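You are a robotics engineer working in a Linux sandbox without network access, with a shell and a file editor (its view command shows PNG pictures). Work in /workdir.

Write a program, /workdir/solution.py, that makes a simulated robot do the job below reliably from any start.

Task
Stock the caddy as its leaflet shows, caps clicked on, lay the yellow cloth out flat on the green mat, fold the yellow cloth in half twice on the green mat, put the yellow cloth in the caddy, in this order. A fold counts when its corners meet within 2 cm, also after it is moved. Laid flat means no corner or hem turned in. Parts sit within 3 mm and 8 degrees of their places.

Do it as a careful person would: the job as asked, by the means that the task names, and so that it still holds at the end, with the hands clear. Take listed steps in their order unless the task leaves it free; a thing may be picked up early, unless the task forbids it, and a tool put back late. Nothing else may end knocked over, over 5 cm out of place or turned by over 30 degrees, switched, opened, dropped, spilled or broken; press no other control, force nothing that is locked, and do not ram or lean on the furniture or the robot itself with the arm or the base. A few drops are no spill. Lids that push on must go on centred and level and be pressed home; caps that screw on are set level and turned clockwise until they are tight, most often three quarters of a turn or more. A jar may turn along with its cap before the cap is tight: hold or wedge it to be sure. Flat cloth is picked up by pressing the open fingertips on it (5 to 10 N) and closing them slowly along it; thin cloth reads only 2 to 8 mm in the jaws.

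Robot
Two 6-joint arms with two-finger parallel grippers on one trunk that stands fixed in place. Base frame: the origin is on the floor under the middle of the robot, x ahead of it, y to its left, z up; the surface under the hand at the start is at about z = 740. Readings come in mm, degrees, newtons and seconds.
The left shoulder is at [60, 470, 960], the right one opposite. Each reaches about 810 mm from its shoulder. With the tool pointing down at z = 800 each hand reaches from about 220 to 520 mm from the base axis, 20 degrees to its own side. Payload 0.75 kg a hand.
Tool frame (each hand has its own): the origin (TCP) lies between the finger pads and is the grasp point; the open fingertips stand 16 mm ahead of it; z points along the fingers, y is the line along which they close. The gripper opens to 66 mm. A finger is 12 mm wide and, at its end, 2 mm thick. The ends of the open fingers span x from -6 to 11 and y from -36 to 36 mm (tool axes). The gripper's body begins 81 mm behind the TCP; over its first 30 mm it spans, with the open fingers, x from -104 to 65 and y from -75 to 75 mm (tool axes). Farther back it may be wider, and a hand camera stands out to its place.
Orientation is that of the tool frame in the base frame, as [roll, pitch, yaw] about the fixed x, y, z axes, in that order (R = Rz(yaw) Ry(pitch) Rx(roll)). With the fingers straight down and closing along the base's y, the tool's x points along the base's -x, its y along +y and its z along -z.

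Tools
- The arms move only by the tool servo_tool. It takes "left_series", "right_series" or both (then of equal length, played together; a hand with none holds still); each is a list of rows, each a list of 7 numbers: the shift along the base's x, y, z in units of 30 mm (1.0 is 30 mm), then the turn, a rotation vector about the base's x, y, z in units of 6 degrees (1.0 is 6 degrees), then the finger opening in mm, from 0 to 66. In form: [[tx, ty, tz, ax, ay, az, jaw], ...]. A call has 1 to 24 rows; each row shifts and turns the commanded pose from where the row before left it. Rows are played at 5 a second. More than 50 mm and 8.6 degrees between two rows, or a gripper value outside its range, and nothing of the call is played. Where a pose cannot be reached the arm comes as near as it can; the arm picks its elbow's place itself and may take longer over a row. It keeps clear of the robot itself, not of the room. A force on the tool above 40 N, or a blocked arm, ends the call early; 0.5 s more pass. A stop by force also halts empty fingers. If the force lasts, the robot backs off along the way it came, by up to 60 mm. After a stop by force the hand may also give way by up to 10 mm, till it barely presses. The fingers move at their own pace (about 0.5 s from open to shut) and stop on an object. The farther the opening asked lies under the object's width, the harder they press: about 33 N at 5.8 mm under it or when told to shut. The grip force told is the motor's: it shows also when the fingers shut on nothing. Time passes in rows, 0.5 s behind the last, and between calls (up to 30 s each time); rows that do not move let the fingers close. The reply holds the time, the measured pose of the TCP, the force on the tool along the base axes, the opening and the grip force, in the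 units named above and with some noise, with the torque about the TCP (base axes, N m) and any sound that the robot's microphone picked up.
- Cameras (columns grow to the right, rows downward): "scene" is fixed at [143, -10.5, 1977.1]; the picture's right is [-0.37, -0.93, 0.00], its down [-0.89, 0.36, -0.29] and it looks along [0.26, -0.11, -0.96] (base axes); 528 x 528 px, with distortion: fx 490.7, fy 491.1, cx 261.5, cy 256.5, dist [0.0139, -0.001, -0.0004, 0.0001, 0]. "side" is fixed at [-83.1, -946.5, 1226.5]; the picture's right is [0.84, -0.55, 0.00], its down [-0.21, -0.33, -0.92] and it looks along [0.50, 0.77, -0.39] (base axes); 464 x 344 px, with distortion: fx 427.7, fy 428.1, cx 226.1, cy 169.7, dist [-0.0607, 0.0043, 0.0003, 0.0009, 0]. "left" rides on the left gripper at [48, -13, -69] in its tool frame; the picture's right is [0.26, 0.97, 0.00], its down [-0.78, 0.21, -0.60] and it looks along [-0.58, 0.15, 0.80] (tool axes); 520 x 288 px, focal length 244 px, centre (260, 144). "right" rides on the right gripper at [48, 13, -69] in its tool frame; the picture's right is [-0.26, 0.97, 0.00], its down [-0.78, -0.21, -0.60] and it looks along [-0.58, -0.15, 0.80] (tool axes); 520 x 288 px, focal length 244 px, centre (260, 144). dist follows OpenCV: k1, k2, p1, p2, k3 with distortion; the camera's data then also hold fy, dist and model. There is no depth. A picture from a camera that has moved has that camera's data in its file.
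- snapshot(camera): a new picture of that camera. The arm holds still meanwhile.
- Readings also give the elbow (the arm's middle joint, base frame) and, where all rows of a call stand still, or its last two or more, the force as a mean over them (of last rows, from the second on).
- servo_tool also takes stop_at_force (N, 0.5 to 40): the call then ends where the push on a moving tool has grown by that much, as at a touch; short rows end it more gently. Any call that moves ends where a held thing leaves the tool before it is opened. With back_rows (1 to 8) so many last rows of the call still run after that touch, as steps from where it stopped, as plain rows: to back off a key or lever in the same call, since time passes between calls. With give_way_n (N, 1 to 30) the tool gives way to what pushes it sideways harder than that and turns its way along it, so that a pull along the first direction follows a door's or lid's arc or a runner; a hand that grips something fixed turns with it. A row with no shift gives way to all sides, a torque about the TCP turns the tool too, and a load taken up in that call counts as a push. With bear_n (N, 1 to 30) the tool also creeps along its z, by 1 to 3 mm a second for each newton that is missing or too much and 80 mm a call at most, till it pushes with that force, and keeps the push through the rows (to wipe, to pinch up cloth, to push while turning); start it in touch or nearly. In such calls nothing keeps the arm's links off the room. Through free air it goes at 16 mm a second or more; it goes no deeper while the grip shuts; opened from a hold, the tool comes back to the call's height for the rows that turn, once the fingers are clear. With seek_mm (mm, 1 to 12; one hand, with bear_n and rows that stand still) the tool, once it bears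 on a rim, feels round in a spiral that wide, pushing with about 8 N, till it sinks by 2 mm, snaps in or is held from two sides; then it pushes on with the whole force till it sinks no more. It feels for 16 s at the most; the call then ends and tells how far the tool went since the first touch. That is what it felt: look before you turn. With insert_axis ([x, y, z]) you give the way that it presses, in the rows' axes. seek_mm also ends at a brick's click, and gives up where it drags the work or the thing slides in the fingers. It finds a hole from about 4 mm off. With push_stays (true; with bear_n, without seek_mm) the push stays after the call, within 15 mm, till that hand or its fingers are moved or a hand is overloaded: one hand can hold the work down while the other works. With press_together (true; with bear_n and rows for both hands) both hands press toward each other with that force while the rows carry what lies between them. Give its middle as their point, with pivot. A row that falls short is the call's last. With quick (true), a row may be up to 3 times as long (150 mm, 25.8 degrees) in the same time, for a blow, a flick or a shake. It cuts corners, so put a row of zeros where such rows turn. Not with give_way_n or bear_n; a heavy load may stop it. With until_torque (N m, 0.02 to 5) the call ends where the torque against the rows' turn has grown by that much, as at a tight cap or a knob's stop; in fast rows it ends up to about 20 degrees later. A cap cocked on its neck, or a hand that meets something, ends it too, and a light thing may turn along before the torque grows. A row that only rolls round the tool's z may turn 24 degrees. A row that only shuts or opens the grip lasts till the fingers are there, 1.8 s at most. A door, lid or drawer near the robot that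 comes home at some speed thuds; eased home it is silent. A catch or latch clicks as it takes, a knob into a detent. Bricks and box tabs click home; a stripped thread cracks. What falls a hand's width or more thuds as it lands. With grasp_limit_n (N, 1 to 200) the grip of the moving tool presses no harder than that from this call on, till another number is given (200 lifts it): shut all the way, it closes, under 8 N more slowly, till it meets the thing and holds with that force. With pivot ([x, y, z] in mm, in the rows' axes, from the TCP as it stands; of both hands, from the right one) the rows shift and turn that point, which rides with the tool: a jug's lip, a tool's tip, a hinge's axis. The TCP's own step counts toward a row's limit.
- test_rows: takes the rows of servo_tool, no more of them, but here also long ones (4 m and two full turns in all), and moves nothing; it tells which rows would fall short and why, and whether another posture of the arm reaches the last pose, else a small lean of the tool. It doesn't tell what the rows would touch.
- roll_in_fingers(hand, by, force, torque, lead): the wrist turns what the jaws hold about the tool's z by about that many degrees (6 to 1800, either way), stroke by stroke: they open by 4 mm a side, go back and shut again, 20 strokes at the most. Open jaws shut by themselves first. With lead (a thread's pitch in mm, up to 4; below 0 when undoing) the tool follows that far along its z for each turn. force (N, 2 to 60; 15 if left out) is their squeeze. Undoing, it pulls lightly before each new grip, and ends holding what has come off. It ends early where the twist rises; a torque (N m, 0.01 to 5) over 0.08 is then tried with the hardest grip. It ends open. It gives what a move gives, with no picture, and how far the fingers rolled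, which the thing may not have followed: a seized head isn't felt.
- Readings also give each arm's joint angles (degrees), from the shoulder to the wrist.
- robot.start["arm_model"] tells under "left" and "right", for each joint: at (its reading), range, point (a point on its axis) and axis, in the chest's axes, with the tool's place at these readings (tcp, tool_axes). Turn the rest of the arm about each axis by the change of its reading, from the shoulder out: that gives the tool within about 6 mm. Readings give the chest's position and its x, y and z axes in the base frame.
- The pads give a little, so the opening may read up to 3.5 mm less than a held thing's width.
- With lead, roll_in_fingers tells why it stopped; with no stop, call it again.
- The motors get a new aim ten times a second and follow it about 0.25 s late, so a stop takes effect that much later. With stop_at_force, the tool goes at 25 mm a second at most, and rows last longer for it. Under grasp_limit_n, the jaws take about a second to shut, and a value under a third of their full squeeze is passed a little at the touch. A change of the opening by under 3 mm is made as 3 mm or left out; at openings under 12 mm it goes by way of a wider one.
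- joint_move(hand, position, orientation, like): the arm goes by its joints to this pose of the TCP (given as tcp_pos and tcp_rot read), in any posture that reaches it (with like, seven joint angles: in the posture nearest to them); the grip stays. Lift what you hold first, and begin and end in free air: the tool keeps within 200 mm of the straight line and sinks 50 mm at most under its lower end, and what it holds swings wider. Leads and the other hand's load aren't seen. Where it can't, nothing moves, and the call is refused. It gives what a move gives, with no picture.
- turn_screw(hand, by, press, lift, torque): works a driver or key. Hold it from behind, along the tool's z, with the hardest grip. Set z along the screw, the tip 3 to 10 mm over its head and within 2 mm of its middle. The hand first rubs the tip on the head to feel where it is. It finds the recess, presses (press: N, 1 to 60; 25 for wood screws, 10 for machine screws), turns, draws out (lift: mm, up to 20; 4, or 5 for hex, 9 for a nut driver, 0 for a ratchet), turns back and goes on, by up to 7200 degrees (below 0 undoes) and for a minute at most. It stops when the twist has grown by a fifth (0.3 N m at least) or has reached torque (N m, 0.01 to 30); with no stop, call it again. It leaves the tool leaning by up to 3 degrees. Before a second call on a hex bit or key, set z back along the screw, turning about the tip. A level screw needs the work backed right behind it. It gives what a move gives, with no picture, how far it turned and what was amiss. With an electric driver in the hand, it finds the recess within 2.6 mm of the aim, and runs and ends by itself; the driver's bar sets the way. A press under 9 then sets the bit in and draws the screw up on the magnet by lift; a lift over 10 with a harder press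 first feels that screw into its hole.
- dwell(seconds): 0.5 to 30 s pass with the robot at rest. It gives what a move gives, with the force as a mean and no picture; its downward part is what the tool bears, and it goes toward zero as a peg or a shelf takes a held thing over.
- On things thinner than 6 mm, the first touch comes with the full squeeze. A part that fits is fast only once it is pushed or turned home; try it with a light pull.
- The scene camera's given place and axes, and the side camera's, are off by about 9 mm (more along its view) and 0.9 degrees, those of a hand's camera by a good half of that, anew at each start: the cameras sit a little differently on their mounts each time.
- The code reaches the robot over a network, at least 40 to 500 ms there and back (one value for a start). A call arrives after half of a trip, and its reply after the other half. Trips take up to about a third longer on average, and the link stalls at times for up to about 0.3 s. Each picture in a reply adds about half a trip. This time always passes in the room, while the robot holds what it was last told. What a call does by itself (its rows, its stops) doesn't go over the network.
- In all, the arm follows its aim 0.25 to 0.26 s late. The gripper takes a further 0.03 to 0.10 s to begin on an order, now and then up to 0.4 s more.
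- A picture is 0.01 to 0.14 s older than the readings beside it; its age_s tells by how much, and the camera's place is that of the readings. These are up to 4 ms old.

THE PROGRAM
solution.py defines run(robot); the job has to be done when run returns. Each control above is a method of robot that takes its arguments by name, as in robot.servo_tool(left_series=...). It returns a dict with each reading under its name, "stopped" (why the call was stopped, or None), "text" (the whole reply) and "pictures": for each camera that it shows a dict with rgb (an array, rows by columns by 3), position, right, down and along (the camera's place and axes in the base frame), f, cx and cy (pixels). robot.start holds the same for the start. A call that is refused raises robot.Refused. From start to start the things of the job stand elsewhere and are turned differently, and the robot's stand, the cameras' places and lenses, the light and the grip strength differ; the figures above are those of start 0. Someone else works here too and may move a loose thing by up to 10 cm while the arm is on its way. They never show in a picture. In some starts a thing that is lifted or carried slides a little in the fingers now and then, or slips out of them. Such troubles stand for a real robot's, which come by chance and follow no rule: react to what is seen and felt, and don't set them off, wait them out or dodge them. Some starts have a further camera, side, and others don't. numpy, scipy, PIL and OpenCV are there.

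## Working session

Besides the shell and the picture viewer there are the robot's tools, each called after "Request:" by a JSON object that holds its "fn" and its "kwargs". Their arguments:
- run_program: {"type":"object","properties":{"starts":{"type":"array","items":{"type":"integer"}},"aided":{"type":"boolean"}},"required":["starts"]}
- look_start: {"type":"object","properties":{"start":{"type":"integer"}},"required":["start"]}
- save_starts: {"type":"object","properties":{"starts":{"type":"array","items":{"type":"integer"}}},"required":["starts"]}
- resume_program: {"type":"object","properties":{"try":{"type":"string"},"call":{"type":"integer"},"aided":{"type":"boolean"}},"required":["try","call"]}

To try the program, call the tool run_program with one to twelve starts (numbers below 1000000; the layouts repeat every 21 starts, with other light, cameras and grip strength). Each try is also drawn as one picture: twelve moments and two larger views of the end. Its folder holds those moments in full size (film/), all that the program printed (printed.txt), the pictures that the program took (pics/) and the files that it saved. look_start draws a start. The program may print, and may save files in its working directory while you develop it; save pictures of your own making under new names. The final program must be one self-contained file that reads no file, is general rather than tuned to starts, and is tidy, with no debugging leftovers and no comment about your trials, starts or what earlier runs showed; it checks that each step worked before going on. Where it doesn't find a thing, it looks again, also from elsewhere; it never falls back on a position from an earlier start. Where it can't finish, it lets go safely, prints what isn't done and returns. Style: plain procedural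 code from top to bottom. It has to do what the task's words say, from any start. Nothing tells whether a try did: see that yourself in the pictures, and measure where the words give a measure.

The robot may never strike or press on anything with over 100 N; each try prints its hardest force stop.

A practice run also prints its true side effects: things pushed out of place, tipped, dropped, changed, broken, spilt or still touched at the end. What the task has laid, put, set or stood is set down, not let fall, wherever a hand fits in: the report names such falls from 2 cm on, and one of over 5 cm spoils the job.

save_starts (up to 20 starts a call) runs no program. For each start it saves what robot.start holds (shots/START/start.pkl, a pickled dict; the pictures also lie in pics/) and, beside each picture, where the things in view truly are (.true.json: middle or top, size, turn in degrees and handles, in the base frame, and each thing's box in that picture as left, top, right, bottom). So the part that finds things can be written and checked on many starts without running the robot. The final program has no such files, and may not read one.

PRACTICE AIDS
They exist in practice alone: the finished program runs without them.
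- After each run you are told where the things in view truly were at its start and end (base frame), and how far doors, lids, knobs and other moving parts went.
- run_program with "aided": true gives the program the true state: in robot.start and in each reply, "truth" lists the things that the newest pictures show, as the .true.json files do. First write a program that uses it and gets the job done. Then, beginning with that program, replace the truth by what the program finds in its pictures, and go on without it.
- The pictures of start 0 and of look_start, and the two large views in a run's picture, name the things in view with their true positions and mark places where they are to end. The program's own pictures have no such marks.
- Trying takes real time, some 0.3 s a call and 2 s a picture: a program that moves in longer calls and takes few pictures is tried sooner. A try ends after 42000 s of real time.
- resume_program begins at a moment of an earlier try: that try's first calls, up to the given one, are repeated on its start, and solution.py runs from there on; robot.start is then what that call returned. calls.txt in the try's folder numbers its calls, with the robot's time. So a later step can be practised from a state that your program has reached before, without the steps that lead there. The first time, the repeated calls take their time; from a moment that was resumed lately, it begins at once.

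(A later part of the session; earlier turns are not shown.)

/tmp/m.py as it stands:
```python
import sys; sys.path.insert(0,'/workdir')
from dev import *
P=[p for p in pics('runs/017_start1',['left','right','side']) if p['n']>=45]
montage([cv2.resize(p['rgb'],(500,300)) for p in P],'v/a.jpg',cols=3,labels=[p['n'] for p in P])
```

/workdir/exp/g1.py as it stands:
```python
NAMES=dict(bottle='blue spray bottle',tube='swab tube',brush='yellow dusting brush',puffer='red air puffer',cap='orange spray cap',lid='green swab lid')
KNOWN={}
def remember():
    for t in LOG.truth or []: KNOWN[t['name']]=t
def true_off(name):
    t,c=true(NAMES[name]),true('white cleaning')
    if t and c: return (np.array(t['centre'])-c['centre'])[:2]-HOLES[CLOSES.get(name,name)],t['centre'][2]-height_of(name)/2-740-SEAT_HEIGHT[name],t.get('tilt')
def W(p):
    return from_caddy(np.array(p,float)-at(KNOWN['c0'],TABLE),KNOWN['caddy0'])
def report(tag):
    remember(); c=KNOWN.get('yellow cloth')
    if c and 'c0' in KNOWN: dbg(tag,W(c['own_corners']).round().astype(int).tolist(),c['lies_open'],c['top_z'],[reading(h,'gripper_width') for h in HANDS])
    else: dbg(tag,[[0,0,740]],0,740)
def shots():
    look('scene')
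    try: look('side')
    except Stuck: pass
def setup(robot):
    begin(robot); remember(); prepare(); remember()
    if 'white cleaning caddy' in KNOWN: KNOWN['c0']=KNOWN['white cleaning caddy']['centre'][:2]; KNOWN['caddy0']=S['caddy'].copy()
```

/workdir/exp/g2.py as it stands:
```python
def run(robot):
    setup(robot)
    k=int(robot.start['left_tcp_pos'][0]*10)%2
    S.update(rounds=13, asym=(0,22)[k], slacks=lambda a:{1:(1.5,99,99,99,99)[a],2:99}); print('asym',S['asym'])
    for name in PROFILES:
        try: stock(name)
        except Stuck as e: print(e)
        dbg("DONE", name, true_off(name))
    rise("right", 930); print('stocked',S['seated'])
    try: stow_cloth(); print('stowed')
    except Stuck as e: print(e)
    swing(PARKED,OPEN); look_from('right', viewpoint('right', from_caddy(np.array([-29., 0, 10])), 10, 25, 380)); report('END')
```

```bash
cd /workdir && ls && wc -l src/*.py exp/g1.py exp/g2.py exp/f9.py exp/cl.py && cat b.sh
```

```text
b.sh
build.py
cal1.pkl
cal1.py
cal2.py
cal3.py
cq.py
cs.py
cv.py
dev.py
devlog.py
ed.py
err.txt
exp
fing.py
fing2.py
fz.py
kc.py
kz.py
lint.py
m2.py
mkcal.py
mont.py
nf.py
offl.py
ov.py
pics
pol.py
reg.py
replay.py
rs.py
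runs
sh.py
shots
solution.py
src
start0
t1.py
t10.py
t11.py
t12.py
t13.py
t14.py
t15.py
t16.py
t17.py
t18.py
t19.py
t2.py
t20.py
t21.py
t22.py
t23.py
t24.py
t25.py
t26.py
t27.py
t28.py
t29.py
t3.py
t30.py
t4.py
t5.py
t6.py
t7.py
t8.py
t9.py
two.sh
v
   264 src/calib.py
    96 src/cam.py
   314 src/cloth.py
   383 src/fold.py
   103 src/kin.py
    39 src/main.py
   175 src/motion.py
   187 src/parts.py
   457 src/stock.py
    44 src/survey.py
    20 exp/g1.py
    12 exp/g2.py
    25 exp/f9.py
    38 exp/cl.py
  2157 total
#!/bin/sh
# b.sh exp/x.py : library + experiment -> solution.py
cd /workdir; L=""; for m in kin cam motion calib survey parts stock cloth fold main; do [ -f src/$m.py ] && L="$L src/$m.py"; done
python3 build.py $L "$@"
python3 lint.py
```

```bash
cd /workdir && cat src/cloth.py
```

```text
# ---------------------------------------------------------------- seeing the cloth

SIDE = 294.0
CELL = 1.5
LEFTWARD = {"left": 1, "right": -1}
HEAPED, FLAT = (2, 12, 24, 36), (2,)  # the heights at which the cloth is looked for


def learn_scene():
    """Puts the scene camera right on the caddy, and finds the mat's front edge with it."""
    raw = look("scene")
    fits = [fitted_to_caddy(view, (6, 4, 2.5)) for view in aimed_at_caddy(raw, 2.5, 3)]
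    view = max(fits, key=lambda fit: len(fit[1][0]))[0]
    S["model"]["scene"] = np.r_[turn_vector(raw["R"].T @ view["R"]), raw["R"].T @ (view["t"] - raw["t"])]
    learn_colour_cast("scene", [view])
    xs, ys = S["caddy"][0] + np.arange(-330, -140), S["caddy"][1] + np.arange(-100, 400, 20)
    places = np.dstack([*np.meshgrid(xs, ys), np.full((len(ys), len(xs)), TABLE)])
    mat = ndimage.minimum_filter1d(sample(mat_colour(view), project(view, places)) > 0.5, 9)
    S["front"] = np.percentile([xs[row.argmax()] - 4 for row in mat if row.any()], 30)
    dbg("scene", S["model"]["scene"], [len(f[1][0]) for f in fits], S["front"], S["caddy"])


def on_mat(depth, aside):
    """The place on the mat so far behind its front edge and so far left of the caddy's middle."""
    return np.array([S["front"] + depth, S["caddy"][1] + aside, TABLE])


def cloth_chart(views, middle, heights, reach=330):
    """The table seen from above round a place: which cells hold the cloth, and where the first cell lies.

    A cell holds it if, at one of the heights, no view shows the mat there and one shows cloth; two must higher up."""
    steps = np.arange(-reach, reach, CELL)
    places = np.dstack([*np.meshgrid(middle[0] + steps, middle[1] + steps), np.full((len(steps),) * 2, TABLE)])
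    maps = [np.dstack([(1 + colour_map(view, colour)) * view["free"] for colour in ("cloth", "mat")]).astype(np.float32)
            for view in views]
    cloth = 0
    for height in heights:
        seen = np.sort([cv2.remap(both, project(view, places + height * UP).astype(np.float32), None, cv2.INTER_LINEAR) - 1
                        for view, both in zip(views, maps)], 0)[-2:]
        agreed = seen[-1 if height == heights[0] else 0, ..., 0]
        cloth = np.maximum(cloth, np.minimum(agreed, 1 - seen[-1, ..., 1]))
    labels, count = ndimage.label(ndimage.binary_closing((cloth > 0.35) & (places[..., 0] > S["front"]), iterations=2))
    largest = 1 + np.argmax(np.bincount(labels.ravel(), minlength=2)[1:])
    return ndimage.binary_fill_holes(labels == largest), places[0, 0]


def depth_map(chart):
    """A function that tells how far points lie inside the cloth's outline."""
    depth = CELL * (ndimage.distance_transform_edt(chart[0]) - ndimage.distance_transform_edt(~chart[0]))
    return lambda points: sample(depth, (points - chart[1])[..., :2] / CELL, -99.0)


def area_of(chart):
    """The cloth's outline as a share of its whole area."""
    return chart[0].sum() * (CELL / SIDE)**2


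def middle_of(chart):
    return chart[1] + CELL * at(ndimage.center_of_mass(chart[0])[::-1], 0)


def outline_of(chart):
    """Points 2 mm apart round the cloth, anticlockwise."""
    contour = max(cv2.findContours(chart[0].astype(np.uint8), cv2.RETR_EXTERNAL, cv2.CHAIN_APPROX_NONE)[0], key=len)
    points = chart[1] + CELL * np.c_[ndimage.gaussian_filter1d(contour[::-1, 0] + 0.0, 1, axis=0, mode="wrap"), np.zeros(len(contour))]
    way = np.r_[0, np.cumsum(np.linalg.norm(np.diff(points, axis=0), axis=1))]
    return np.column_stack([np.interp(np.arange(0, way[-1], 2), way, column) for column in points.T])


def tips_of(outline):
    """The outline's points that stick out: index, and how unlike a clean corner each is."""
    def arms(reach):
        return [(np.roll(outline, k, 0) - outline) / np.linalg.norm(np.roll(outline, k, 0) - outline, axis=1)[:, None]
                for k in (-reach, reach)]

    angles = [np.degrees(np.arctan2(np.cross(a, b)[:, 2], (a * b).sum(1))) % 360 for a, b in map(arms, (7, 14, 26))]
    sharpness = (angles[0] + angles[1]) / 2
    found = np.flatnonzero((sharpness == ndimage.minimum_filter1d(sharpness, 25, mode="wrap")) & (sharpness < 166))
    return [(i, np.mean([max(angle[i] - 97, 0.6 * (87 - angle[i]), 0) for angle in angles])) for i in found]


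def rectangle_of(outline):
    """The corners, anticlockwise, of the four straight sides that fit an outline, and how far each lies off it."""
    corners = np.c_[cv2.boxPoints(cv2.minAreaRect(outline[:, :2].astype(np.float32))), np.full(4, TABLE)]
    corners = corners[np.argsort([heading(corner - corners.mean(0)) for corner in corners])]
    for width in (25, 8):
        lines = []
        for a, b in zip(corners, np.roll(corners, -1, 0)):
            share, off = (outline - a) @ (b - a) / np.sum((b - a)**2), np.cross(unit(b - a), outline - a)[:, 2]
            near = (np.abs(share - 0.5) < 0.44) & (np.abs(off) < width)
            slope, start = np.polyfit(share[near], off[near], 1) if near.sum() > 15 else (0, 0)
            ends = [[*(end + by * np.cross(UP, unit(b - a)))[:2], 1] for end, by in ((a, start), (b, start + slope))]
            lines.append(np.cross(*ends))
        meets = np.cross(np.roll(lines, 1, 0), lines)
        corners = np.c_[meets[:, :2] / meets[:, 2:], np.full(4, TABLE)]
    rim = np.vstack([np.linspace(a, b, 60, endpoint=False) for a, b in zip(corners, np.roll(corners, -1, 0))])
    gaps = np.linalg.norm(rim[:, None] - outline, axis=2)
    return corners, max(gaps.min(1).max(), gaps.min(0).max())


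def sides_of(corners):
    return np.linalg.norm(np.roll(corners, -1, 0) - corners, axis=1)


def overlook(hand, middle):
    """The cost and pose for a hand's camera to have the whole cloth in view between the fingers, from its own side."""
    camera, options = camera_in_tool(hand), []
    for azimuth in range(26, 111, 14):
        for lean in range(-8, 21, 7):
            for distance in (400, 450, 500):
                R = tool_frame(-azimuth * LEFTWARD[hand], lean)
                aim = middle - R @ [30, 24 * LEFTWARD[hand], 0]
                pose = pose_with(camera["t"] + distance * camera["R"][:, 2], aim, R)
                options.append((strain(hand, pose) + abs(azimuth - 82) / 5 + abs(lean) / 3 + abs(distance - 480) / 12, pose))
    return min(options, key=lambda option: option[0])


def find_cloth():
    """Looks at the cloth with the scene camera and the hands' cameras. Returns the views and its middle."""
    swing(PARKED, OPEN)
    views = [look("scene")]
    for search in (None, on_mat(200, 300), on_mat(200, 560), on_mat(170, 0)):
        if search is not None:
            hand = "left" if search[1] > S["caddy"][1] + 100 else "right"
            views.append(look_from(hand, overlook(hand, search)[1]))
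        chart = cloth_chart(views, on_mat(250, 270), (10,), 520)
        if area_of(chart) > 0.05:
            break
    else:
        raise Stuck("the cloth is nowhere to be seen")
    middle = middle_of(chart)
    for _ in range(2):
        options = {hand: overlook(hand, middle) for hand in HANDS}
        hands = [hand for hand in HANDS if options[hand][0] < 150]
        swing({hand: options[hand][1] if hand in hands else PARKED[hand] for hand in HANDS}, OPEN)
        views += [look(hand) for hand in hands]
        aimed, middle = middle, middle_of(cloth_chart(views, middle, (10,)))
        if np.linalg.norm(middle - aimed) < 14:
            break
    return views, middle


def hem_reach(middle, outward):
    """How far beyond a place the scene camera shows the cloth's edge, at several points along it; nan where hidden."""
    view, steps = look("scene"), np.arange(-45, 25, 0.5)
    along = np.arange(-50, 51, 10)[:, None] * np.cross(outward, UP)
    pixels = project(view, middle + steps[:, None, None] * outward + along + 4 * UP)
    cloth, mat = (sample(colour_map(view, colour), pixels) for colour in ("cloth", "mat"))
    clear = (cloth[:8].mean(0) > 0.7) & (mat[-8:].mean(0) > 0.7)
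    return np.where(clear, steps[0] + (cloth + 1 - mat).sum(0) / 4, np.nan)


def has_moved(views, middle, hands):
    """True if these hands' cameras now see bare mat where the views showed the cloth."""
    before = ndimage.binary_erosion(cloth_chart(views, middle, HEAPED)[0], iterations=7)
    now = cloth_chart(views + [look(hand) for hand in hands], middle, HEAPED)[0]
    dbg("lost", round((before & ~now).sum() * CELL**2))
    return (before & ~now).sum() * CELL**2 > 400


# ---------------------------------------------------------------- handling the cloth

FINGERTIP = np.array([5.0, 0, TIP])
PINCH_OPENING = 50.0
SHUT = 1.0  # the opening asked for on cloth: a harder squeeze would crease it
TWO_LAYERS = 2.9  # a pinch that reads more than this holds more than one layer
GRIPPER = np.vstack(gripper_pieces(PINCH_OPENING))


def tip_pose(place, azimuth, lean):
    """The pose that puts the lowest part of the fingers' ends at a place."""
    return pose_with(FINGERTIP + [np.clip(lean / 3, -5, 5), 0, 0], place, tool_frame(azimuth, lean))


def tip_of(hand):
    p, R = tool_pose(hand)
    return p + R @ FINGERTIP


def holds(hand):
    return SHUT + 0.6 < reading(hand, "gripper_width") < 25


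def stance(hand, places, azimuth):
    """How awkward it is to have the fingertips at these places with this azimuth, and the best lean for it."""
    options = []
    for lean in range(0, 41, 5):
        poses = [tip_pose(place, azimuth, lean) for place in places]
        cost = lean / 4 + max(strain(hand, pose) for pose in poses)
        if cost < min(options, default=(999,))[0]:
            room = min(clearance(GRIPPER @ pose[1].T + pose[0]) for pose in poses)
            options.append((cost + 12 * max(0, 10 - room), lean))
    return min(options)


def hands_apart(poses):
    clouds = [GRIPPER[::3] @ R.T + p for p, R in poses.values()]
    return np.linalg.norm(clouds[0][:, None] - clouds[1], axis=2).min()


def hover(poses, opening):
    return swing({hand: shifted(pose, 110 * UP) for hand, pose in poses.items()}, opening)


def touch_down(poses, force):
    """Brings the fingertips down on the cloth and has them bear on it. False if something was in the way."""
    return all(follow({hand: [shifted(pose, height * UP)] for hand, pose in poses.items()}, step=26)
               for height in (28, 10, 1)) and press(poses, force)


def lift_off(hands, by=110):
    follow({hand: [shifted(tool_pose(hand), by * UP)] for hand in hands}, step=30)


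def close_on_cloth(hands, shift=np.zeros(3)):
    """Closes the fingers slowly and gently, shifting the tool meanwhile. True if all these hands then hold something."""
    jaws = np.arange(SHUT, max(S["jaw"][hand] for hand in hands) - 3, 4)[::-1]
    row = [*(shift / len(jaws) / 30 - 0.004 * UP), 0, 0, 0]
    send({hand: np.array([[*row, jaw] for jaw in jaws]) for hand in hands}, grasp_limit_n=12)
    still(hands, [SHUT] * 2)
    dbg("pinch", [(h, tip_of(h), reading(h, "gripper_width")) for h in hands])
    return all(holds(hand) for hand in hands)


def pinch(poses, force=7):
    """Presses the open fingertips on the cloth at these poses and closes them along it. True if all hold it."""
    return touch_down(poses, force) and close_on_cloth(poses)


def let_go(hands, opening=34, rise=110):
    """Opens the fingers and draws them back along their own line."""
    still(hands, np.linspace(12, opening, 4))
    follow({hand: [shifted(tool_pose(hand), -25 * tool_pose(hand)[1][:, 2])] for hand in hands}, step=14)
    lift_off(hands, rise)


def drag(poses, shifts, force):
    """Bears on the cloth at these poses and draws its top layer along."""
    if touch_down(poses, force):
        follow({hand: [shifted(tool_pose(hand), shifts[hand])] for hand in poses}, step=8, push=-force * UP)
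        dbg("slid", [(h, tip_of(h) - poses[h][0] - shifts[h]) for h in poses])


def slide(strokes, force=6):
    """Presses shut fingertips on the cloth and draws it along. A stroke is a start and an end for a hand."""
    starts = {}
    for hand, stroke in strokes.items():
        (cost, lean), azimuth = min((stance(hand, stroke, radial(hand, stroke[0]) + by), radial(hand, stroke[0]) + by)
                                    for by in (0, 25, -25, 50, -50))
        if cost < 150:
            starts[hand] = tip_pose(stroke[0], azimuth, lean)
    if starts and hover(starts, 0):
        drag(starts, {hand: strokes[hand][1] - strokes[hand][0] for hand in starts}, force)
        lift_off(starts)


def held_line():
    """The middle of the line between both hands' fingertips, the yaw square to it, and half its length."""
    left, right = tip_of("left"), tip_of("right")
    return (left + right) / 2, wrap(heading(left - right) - 90), np.linalg.norm(left - right) / 2


def stretch():
    """Draws the hands apart until the cloth between them holds them back."""
    for step in range(16):
        _, yaw, before = held_line()
        done = follow({hand: [shifted(tool_pose(hand), 7 * side * towards(yaw + 90))] for hand, side in LEFTWARD.items()})
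        half = held_line()[2]
        if not done or step and half - before < 4.5 or half > 0.62 * SIDE:
            break
    dbg("stretched", step, round(2 * half))


def carried(hand, place, R):
    """A pose with the fingertips at a place, tipped away from the shoulder as far as the arm's reach asks."""
    across = np.cross(towards(radial(hand, place)), UP)
    for by in range(0, 60, 2):
        pose = pose_with(FINGERTIP, place, turn(by * across) @ R)
        if wrist_span(hand, pose) < 578:
            break
    return pose


def line_poses(middle, yaw, half, tilt=0):
    """Poses for both hands at the ends of a line: its middle, the yaw square to it, half its length, the fingers' tilt."""
    lean = max(6, (110 - half) * 0.7)
    return {hand: carried(hand, middle + side * half * towards(yaw + 90),
                          turn(-tilt * towards(yaw + 90)) @ tool_frame(yaw - 87 * side, lean)) for hand, side in LEFTWARD.items()}


def carry(stations, step=28):
    """Leads both hands through stations, each of which has a pose for either."""
    return follow({hand: [station[hand] for station in stations] for hand in HANDS}, step=step)


def trail(end, direction, length, tilt=0, run_up=0):
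    """The way, with the fingers' tilt, that lays down what hangs so far from the fingertips and ends at a place.

    Over the run-up only the hem touches and is drawn along."""
    return [(end - back * direction + height * UP, share * tilt) for back, height, share in (
        (1.1 * length + run_up, length + 25, 0), (1.08 * length + run_up, length, 0), (0.88 * length, 0.82 * length, 0.3),
        (0.45 * length, 0.34 * length + 8, 0.8), (0.18 * length, 0.1 * length + 16, 1), (0, 20, 1))]


def set_down(hands):
    """Lowers whatever these hands hold of the cloth onto the mat, and lets go."""
    for hand in hands:
        if holds(hand):
            (_, R), tip, goal = tool_pose(hand), tip_of(hand), on_mat(150, 280 + 70 * LEFTWARD[hand])
            if tip[2] > TABLE + 30:
                go(hand, *[carried(hand, at(goal, z), tool_frame(radial(hand, goal), 0)) for z in (max(tip[2], TABLE + 150), TABLE + 35)], step=28)
        let_go([hand])
        swing({hand: PARKED[hand]}, OPEN)
```

```bash
cd /workdir && cat src/fold.py
```

```text
# ---------------------------------------------------------------- spreading the cloth

TOP_OPENING = 46.0


def top_grip(hand, depth, tip, azimuth, turns):
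    """The cost and pose of the best pinch near a tip with both fingers well on the cloth, which takes its top layer."""
    places, options = tip + grid(*[np.arange(-90, 91, 3)] * 2, 0), []
    for by in turns:
        ends = [side * TOP_OPENING / 2 * towards(azimuth + by + 90) for side in (-1, 1)]
        costs = np.linalg.norm(places - tip, axis=1) + sum(4 * np.maximum(0, 12 - depth(places + end)) for end in ends)
        cost, lean = stance(hand, [places[costs.argmin()]], azimuth + by)
        options.append((cost + abs(by) / 5 + (costs.min() - 45) / 3, tip_pose(places[costs.argmin()], azimuth + by, lean)))
    return min(options, key=lambda option: option[0])


def hem_grip(hand, corner, along, outward):
    """The cost and pose of a pinch across a hem near its corner, with one finger just off the cloth."""
    place = corner + 22 * along - 19 * outward
    cost, lean = stance(hand, [place], heading(along))
    return cost, tip_pose(place, heading(along), lean)


def tip_costs(outline, avoided):
    """The outline's tips: index, cost, and how nearly each lies at a place that is to be avoided (0 to 1)."""
    return [(i, cost + 40 * (outline[i, 0] < S["front"] + 6),
             max((ramp(np.linalg.norm((outline[i] - place)[:2]), 105, 75) for place in avoided), default=0))
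            for i, cost in tips_of(outline)]


def likely_hems(outline, avoided):
    """Pairs of tips, anticlockwise, the likeliest ends of a hem first: cost, both places, and if each is a clean corner."""
    tips, pairs = tip_costs(outline, avoided), []
    for a, cost_a, stale_a in tips:
        for b, cost_b, stale_b in tips:
            line = outline[b] - outline[a]
            length = np.linalg.norm(line)
            if 165 < length < SIDE + 18:
                off = np.cross(np.roll(outline, -a, 0)[:(b - a) % len(outline)] - outline[a], line)[:, 2] / length
                unlike_hem = min(0.7 * off.max() - 0.15 * off.min(), 60) + 0.15 * abs(SIDE - length)
                cost = 1.4 * min(cost_a, cost_b) + 0.6 * max(cost_a, cost_b) + 60 * stale_a * stale_b + 14 * (stale_a + stale_b)
                pairs.append((cost + unlike_hem, outline[a], outline[b], (cost_a < 14, cost_b < 14)))
    return sorted(pairs, key=lambda pair: pair[0])


def best_pair(chart, avoided):
    """Grips for both hands at the ends of a hem, or None.

    Gives the poses; for each hand at a clean corner the way into the cloth; and whether the hem lies bare and straight."""
    depth, lowest, best = depth_map(chart), 260, None
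    for cost, a, b, clean in likely_hems(outline_of(chart), avoided)[:8]:
        outward = np.cross(unit(b - a), UP)
        bare = area_of(chart) > 0.78 and cost < 25 and abs(np.linalg.norm(b - a) - SIDE) < 14
        for order in (1, -1):
            tips = dict(zip(HANDS, (a, b)[::order]))
            along = unit(tips["right"] - tips["left"])
            if cost < lowest and along[1] < 0.2:
                grips = {hand: hem_grip(hand, tips[hand], side * along, outward) if bare else
                         top_grip(hand, depth, tips[hand], heading(side * along), range(-60, 61, 15))
                         for hand, side in LEFTWARD.items()}
                efforts, poses = [grip[0] for grip in grips.values()], {hand: grip[1] for hand, grip in grips.items()}
                if cost + sum(efforts) / 2 < lowest and max(efforts) < 150 and hands_apart(poses) > 58:
                    inward = {hand: -outward for hand, corner in zip(HANDS, clean[::order]) if corner and not bare}
                    lowest, best = cost + sum(efforts) / 2, (poses, inward, bare)
    dbg("  hem", round(lowest), best and (best[2], list(best[1])))
    return best


def best_tip(chart, avoided):
    """The hand and pose for the tip of the cloth that is best taken by one hand."""
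    outline, depth, options = outline_of(chart), depth_map(chart), []
    for i, cost, stale in tip_costs(outline, avoided):
        for hand in HANDS:
            effort, pose = top_grip(hand, depth, outline[i], radial(hand, outline[i]), range(-80, 81, 20))
            options.append((cost + 30 * stale + 0.7 * effort + 60 * (hand == "right"), hand, pose))
    return min(options, key=lambda option: option[0])[1:]


def take_tips(poses, inward, opening):
    """Pinches the cloth at these poses. Where a corner lies double, the upper layer is pushed back and the lower taken."""
    if not touch_down(poses, 6):
        return False
    close_on_cloth(poses)
    for hand, pose in poses.items():
        if hand in inward and TWO_LAYERS < reading(hand, "gripper_width") < 5:
            let_go([hand], rise=15)
            still([hand], [0, 0])
            drag({hand: pose}, {hand: 85 * inward[hand]}, 4)
            lift_off([hand], 40)
            go(hand, shifted(pose, 40 * UP), jaw=opening)
        elif not holds(hand):
            let_go([hand], opening, 5)
        if not holds(hand):
            pinch({hand: pose}, 8)
    return all(holds(hand) for hand in poses)


def trail_out(hand):
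    """Lifts the cloth by the tip that one hand holds and trails it out on the mat beside the caddy."""
    tip, R = tip_of(hand), tool_pose(hand)[1]
    start = on_mat(125, max(165, -80 - S["caddy"][1]))
    if hand == "left":
        path = [place for place, _ in trail(start + 363 * towards(72), towards(72), 330)]
    else:
        path = [start + [60, 30, 220], start + [30, 90, 35]]
    poses = [carried(hand, place, tool_frame(radial(hand, place), 0)) for place in path]
    return go(hand, carried(hand, tip + 70 * UP, R), carried(hand, at(tip, TABLE + 220), R), *poses, step=32) and holds(hand)


def laying_way(direction, half):
    """The stations that lay the cloth out along a direction, within reach and clear of the stocked caddy, or None."""
    for travel in (145, 130, 115, 100):
        for aside in int(max(281, 146 + half)) + np.arange(0, 40, 8):
            way = [line_poses(place, 0, half) for place, _ in trail(on_mat(195 + travel * direction[0], aside), direction, 250)]
            p, R = way[-1]["right"]
            if R[2, 2] < -0.75 and clearance(GRIPPER @ R.T + p) > 11:
                return way
    return None


def lay_out(middle, taut):
    """Lifts the cloth with both hands and lays it out, the held edge first. Returns the way it went, or None."""
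    line, yaw, half = held_line()
    away = (line - middle) @ towards(yaw) > 0
    shift = on_mat(175, 285) - line
    if not carry([line_poses(line + 60 * UP, yaw, half)]
                 + [line_poses(line + share * shift + (100 + 230 * share**0.6) * UP, yaw * (1 - share), half)
                    for share in np.linspace(0.2, 1, 5)]):
        return None
    if not taut:
        stretch()
        half = held_line()[2]
    direction = towards(0 if away and half < SIDE / 2 and laying_way(towards(0), half) else 180)
    way = laying_way(direction, half)
    return direction if way and carry(way, 26) and all(holds(hand) for hand in HANDS) else None


def smooth(corners, direction):
    """Draws the cloth against a direction by the two corners on that side, which pulls out the hem opposite."""
    pair = sorted(sorted(corners, key=lambda corner: corner @ direction)[:2], key=lambda corner: -corner[1])
    across, strokes = unit(pair[0] - pair[1]), {}
    for (hand, side), corner in zip(LEFTWARD.items(), pair):
        start = corner + 24 * direction - 22 * side * across
        strokes[hand] = start, start - 55 * direction + 10 * side * across
    slide(strokes)


def lift_and_lay(views, middle, chart, avoided, one_handed):
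    """Takes the cloth by a hem, or else by one tip, and lays it down more open.

    Returns the places to keep off next time, and the direction in which it was laid if both hands did so."""
    poses, inward, bare = not one_handed and best_pair(chart, avoided) or (dict([best_tip(chart, avoided)]), {}, False)
    opening = PINCH_OPENING if bare else TOP_OPENING
    dbg("  grips", [(h, (p + R @ FINGERTIP).round()[:2], round(heading(-R[:, 0]))) for h, (p, R) in poses.items()])
    swing({hand: PARKED[hand] for hand in HANDS if hand not in poses})
    if not hover(poses, opening):
        return avoided + [pose[0] for pose in poses.values()], None
    if has_moved(views, middle, poses):
        return [], None
    if not take_tips(poses, inward, opening):
        missed = [pose[0] for hand, pose in poses.items() if not holds(hand)]
        let_go(poses)
        return avoided + missed, None
    direction = lay_out(middle, bare) if len(poses) == 2 else None
    if direction is None and not (len(poses) == 1 and trail_out(*poses)):
        dbg("fold: dropped", [reading(h, "gripper_width") for h in HANDS])
        set_down(poses)
        return [], None
    held = [tip_of(hand) for hand in poses]
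    let_go(poses)
    return held, direction


def out_of_square(corners):
    return abs(np.linalg.norm(corners[0] - corners[2]) - np.linalg.norm(corners[1] - corners[3]))


def take_out_of_caddy(middle):
    """Pinches the cloth where it lies in the caddy, and puts it back on the mat."""
    place = from_caddy(TRAY_MIDDLE + np.clip(to_caddy(middle) - TRAY_MIDDLE, -55, 55) * [1, 1, 0]) + 8 * UP
    poses = {"right": tip_pose(place, S["caddy"][2], 10)}
    swing({"left": PARKED["left"]})
    if hover(poses, OPEN) and pinch(poses):
        go("right", shifted(tool_pose("right"), 230 * UP))
        trail_out("right")
    set_down(poses)


def spread_cloth():
    """Lays the cloth out flat. Returns its corners, with the views that show them."""
    avoided, direction, strokes, misses, near_misses = S.pop("spine", []), None, 0, 0, 0
    for attempt in range(S["rounds"]):
        views, middle = find_cloth()
        chart = cloth_chart(views, middle, FLAT)
        area, (corners, flaw) = area_of(chart), rectangle_of(outline_of(chart))
        shortfall, leeway = SIDE - sides_of(corners).min(), min(near_misses, 6)
        report("see %d" % attempt); dbg("  area", round(area, 2), "flaw", round(flaw, 1), sides_of(corners).round())
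        if flaw < 6.5 + 0.4 * leeway and shortfall < 3 + 1.3 * leeway and out_of_square(corners) < 16 + leeway:
            if np.abs(middle - on_mat(185, 285)).max() < 75:
                return corners, views
        near_misses += area > 0.94
        if direction is not None and shortfall < 70 and area > (0.74, 0.9, 0.95, 2)[strokes]:
            smooth(corners, direction * (-1)**strokes)
            strokes += 1
        elif (np.abs(to_caddy(middle)[:2]) < CADDY_HIGH[:2] + 10).all():
            take_out_of_caddy(middle)
        else:
            misses = 0 if area > 0.58 else misses + 1
            chart = chart if area > 0.78 else cloth_chart(views, middle, HEAPED)
            heaped = area < 0.36 and not avoided
            avoided, direction = lift_and_lay(views, middle, chart, avoided, heaped or misses % 6 == 5)
            strokes = 0
    raise Stuck("the cloth could not be laid out flat")


# ---------------------------------------------------------------- folding the cloth and putting it away

def side_of(corners, azimuth):
    """The middle of the side that faces an azimuth, and the direction from there into the cloth."""
    middles = (corners + np.roll(corners, -1, 0)) / 2
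    i = np.argmax(middles @ towards(azimuth))
    return middles[i], unit(middles[i - 2] - middles[i])


def see_folded(folds):
    """Looks at the cloth. Returns its corners and the views if it lies folded so many times with its edges flush."""
    views, middle = find_cloth()
    corners, flaw = rectangle_of(outline_of(cloth_chart(views, middle, (2 + 4 * folds,))))
    sides = np.sort(sides_of(corners)) - SIDE / np.array([2, 2, folds, folds])
    report("FOLD%d" % folds); dbg("  area", 0, "flaw", round(flaw, 1), sides_of(corners).round(), corners[:, :2].round().tolist())
    slack = S["slack"][folds]
    if folds == 1:
        flush = flaw < 9 + slack and -4.5 - slack < sides.min() and sides[1] < 6 + slack and sides[3] < 11 + slack
    else:
        flush = flaw < 11 + slack and -12 - slack < sides.min() and sides.max() < 12 + slack
    return (corners, views) if flush else None


def ready(poses, opening, corners, views):
    """Brings these hands over their poses. True if they have got there and the cloth still lies where it was seen."""
    swing({hand: PARKED[hand] for hand in HANDS if hand not in poses})
    return hover(poses, opening) and not has_moved(views, corners.mean(0), poses)


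def fold_first(corners, views):
    """Pinches the middles of both side hems, so that the halves hang together, and lays them down. True if laid."""
    poses = {}
    for hand, side in LEFTWARD.items():
        edge, inward = side_of(corners, 90 * side)
        place = edge + 14 * inward + 1.5 * towards(0)
        poses[hand] = tip_pose(place, heading(inward), stance(hand, [place], heading(inward))[1])
    if not ready(poses, PINCH_OPENING, corners, views):
        return False
    if not pinch(poses):
        let_go(HANDS)
        return False
    line, yaw, half = held_line()
    end = at([S["front"] + 50, max(120, S["caddy"][1] + 290)], TABLE)
    way = [line_poses(place, 0, half + 1, tilt) for place, tilt in trail(end, towards(180), 125, 20, 70)]
    laid = (carry([line_poses(line + height * UP, yaw, half + 1) for height in (80, 165)] + way[:1], 24)
            and carry(way[1:], 20) and all(holds(hand) for hand in HANDS))
    shots()
    if laid:
        S["spine"] = [tip_of(hand) for hand in HANDS]
        let_go(HANDS)
    else:
        set_down(HANDS)
    return laid


def fold_second(corners, views):
    """Pinches the strip's right end across both hems, and turns it over onto the left end. True if turned."""
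    (end, along), far = side_of(corners, -90), side_of(corners, 90)[0]
    azimuth = heading(along) - 90
    cost, lean = stance("left", [end + 19 * along], azimuth)
    poses = {"left": tip_pose(end + 19 * along, azimuth, lean)}
    if cost > 150 or not ready(poses, PINCH_OPENING, corners, views):
        return False
    before = hem_reach(far, along)
    if not (touch_down(poses, 7) and close_on_cloth(poses, S["asym"] * along) and reading("left", "gripper_width") > TWO_LAYERS):
        let_go(poses)
        return False
    drawn = hem_reach(far, along) - before
    drawn = np.nanmedian(drawn) if np.isfinite(drawn).sum() > 2 else -12
    tip = at(tip_of("left"), TABLE)
    free = (far - tip) @ along + drawn - 2
    travel = free - (SIDE - free - 5)
    report("pinched"); dbg("  drawn", round(drawn, 1), "free", round(free, 1), "travel", round(travel, 1), "lean", lean, (tip - end).round(1))
    arc = [carried("left", tip + share * travel * along + height * UP, turn(tilt * np.cross(UP, along)) @ poses["left"][1])
           for share, height, tilt in ((0.08, 40, 10), (0.28, 72, 25), (0.5, 80, 40), (0.72, 66, 50), (0.9, 38, 50), (1, 18, 50))]
    if not (go("left", *arc, step=18) and holds("left")):
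        set_down(poses)
        return False
    shots(); report("over"); dbg("  tip", tip_of("left") - tip - travel * along)
    still(["left"], [8, 14, 14])
    go("left", shifted(tool_pose("left"), 55 * along), step=12)
    lift_off(poses)
    return True


def tilted(azimuth, tilt):
    """Fingers one above the other, tilted from straight down towards an azimuth, with the motor to the right of it."""
    return turn(tilt * towards(azimuth - 90)) @ tool_frame(azimuth - 90, 0)


def scoop(corners, views):
    """Slides the right hand's lower finger under the folded edge and takes all four layers. True if it holds them."""
    edge, inward = side_of(corners, -90)
    lower = FINGERTIP + [0, -OPEN / 2, 0]
    for S["askew"] in (0, -8, -16, -24):
        R = tilted(heading(inward) + S["askew"], 48)
        if strain("right", pose_with(lower, edge + 30 * inward, R)) < 100:
            break
    poses = {"right": pose_with(lower, edge - 14 * inward, R)}
    p = poses["right"][0]
    dbg("  scoop", S["askew"], strain("right", shifted(poses["right"], 30 * inward)), wrist_span("right", poses["right"]), clearance(GRIPPER @ R.T + p))
    if clearance(GRIPPER @ R.T + p) < 4 or not ready(poses, OPEN, corners, views):
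        return False
    if touch_down(poses, 3):
        for _ in range(2):
            p, R = tool_pose("right")
            go("right", (p + (edge + 24 * inward - p - R @ lower) * [1, 1, 0], R), step=8, push=-3 * UP)
        dbg("  scooped", tool_pose("right")[0] + tool_pose("right")[1] @ lower - edge); look("right")
        if close_on_cloth(poses) and reading("right", "gripper_width") > TWO_LAYERS:
            return True
    let_go(poses)
    return False


def draw_into_caddy():
    """Trails the held pad over the caddy's wall and lays it on the floor inside. True if it was held to the end."""
    caddy, score = search_caddy(look("scene"), S["caddy"], 120)
    dbg("  caddy", caddy - S["caddy"], round(score, 2))
    if score > 0.7 and np.linalg.norm((caddy - S["caddy"])[:2]) > 14:
        S["caddy"] = caddy
    tip, azimuth = tip_of("right"), S["caddy"][2] + 90
    start = to_caddy(tip)[1]
    stations = [(tip - 25 * towards(azimuth) + 25 * UP, 48)] + [
        (from_caddy(np.array([TRAY_MIDDLE[0], y, height])), tilt)
        for y, height, tilt in ((min(start - 110, 150), 80, 48), (10, 80, 42), (-25, 62, 36), (-50, 38, 30), (-60, 26, 30))]
    way = [carried("right", place, turn(-10 * towards(azimuth) * (i > 1)) @ tilted(azimuth + S["askew"], tilt))
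           for i, (place, tilt) in enumerate(stations)]
    done = go("right", *way[:2], step=20)
    shots(); report("hang")
    done = done and go("right", *way[2:], step=16) and holds("right")
    shots(); report("laid"); dbg("  tip", to_caddy(tip_of("right")))
    if done:
        let_go(["right"], 24)
    else:
        set_down(["right"])
    return done


def lies_in_caddy(corners):
    return (np.abs(to_caddy(corners) - TRAY_MIDDLE)[:, :2] < [106, 102]).all()


def put_in_caddy(corners, views):
    return lies_in_caddy(corners) or scoop(corners, views) and draw_into_caddy()


def again_until(step, seen, look_again):
    """Tries a step on the cloth as it was seen, and while it fails, on the cloth as it is seen anew. True if it worked."""
    for _ in range(3):
        if not seen or step(*seen):
            return bool(seen)
        seen = look_again()
    return False


def stow_cloth():
    """Lays the cloth flat, folds it twice and puts it in the caddy; begins anew if a fold turns out askew."""
    for attempt in range(5):
        S["slack"] = S["slacks"](attempt)
        if (again_until(fold_first, spread_cloth(), spread_cloth)
                and again_until(fold_second, see_folded(1), lambda: see_folded(1))
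                and again_until(put_in_caddy, see_folded(2), lambda: see_folded(2))):
            seen = see_folded(2)
            if seen and lies_in_caddy(seen[0]):
                return
        dbg("fold: AGAIN")
    raise Stuck("the cloth could not be folded neatly and put in the caddy")
```

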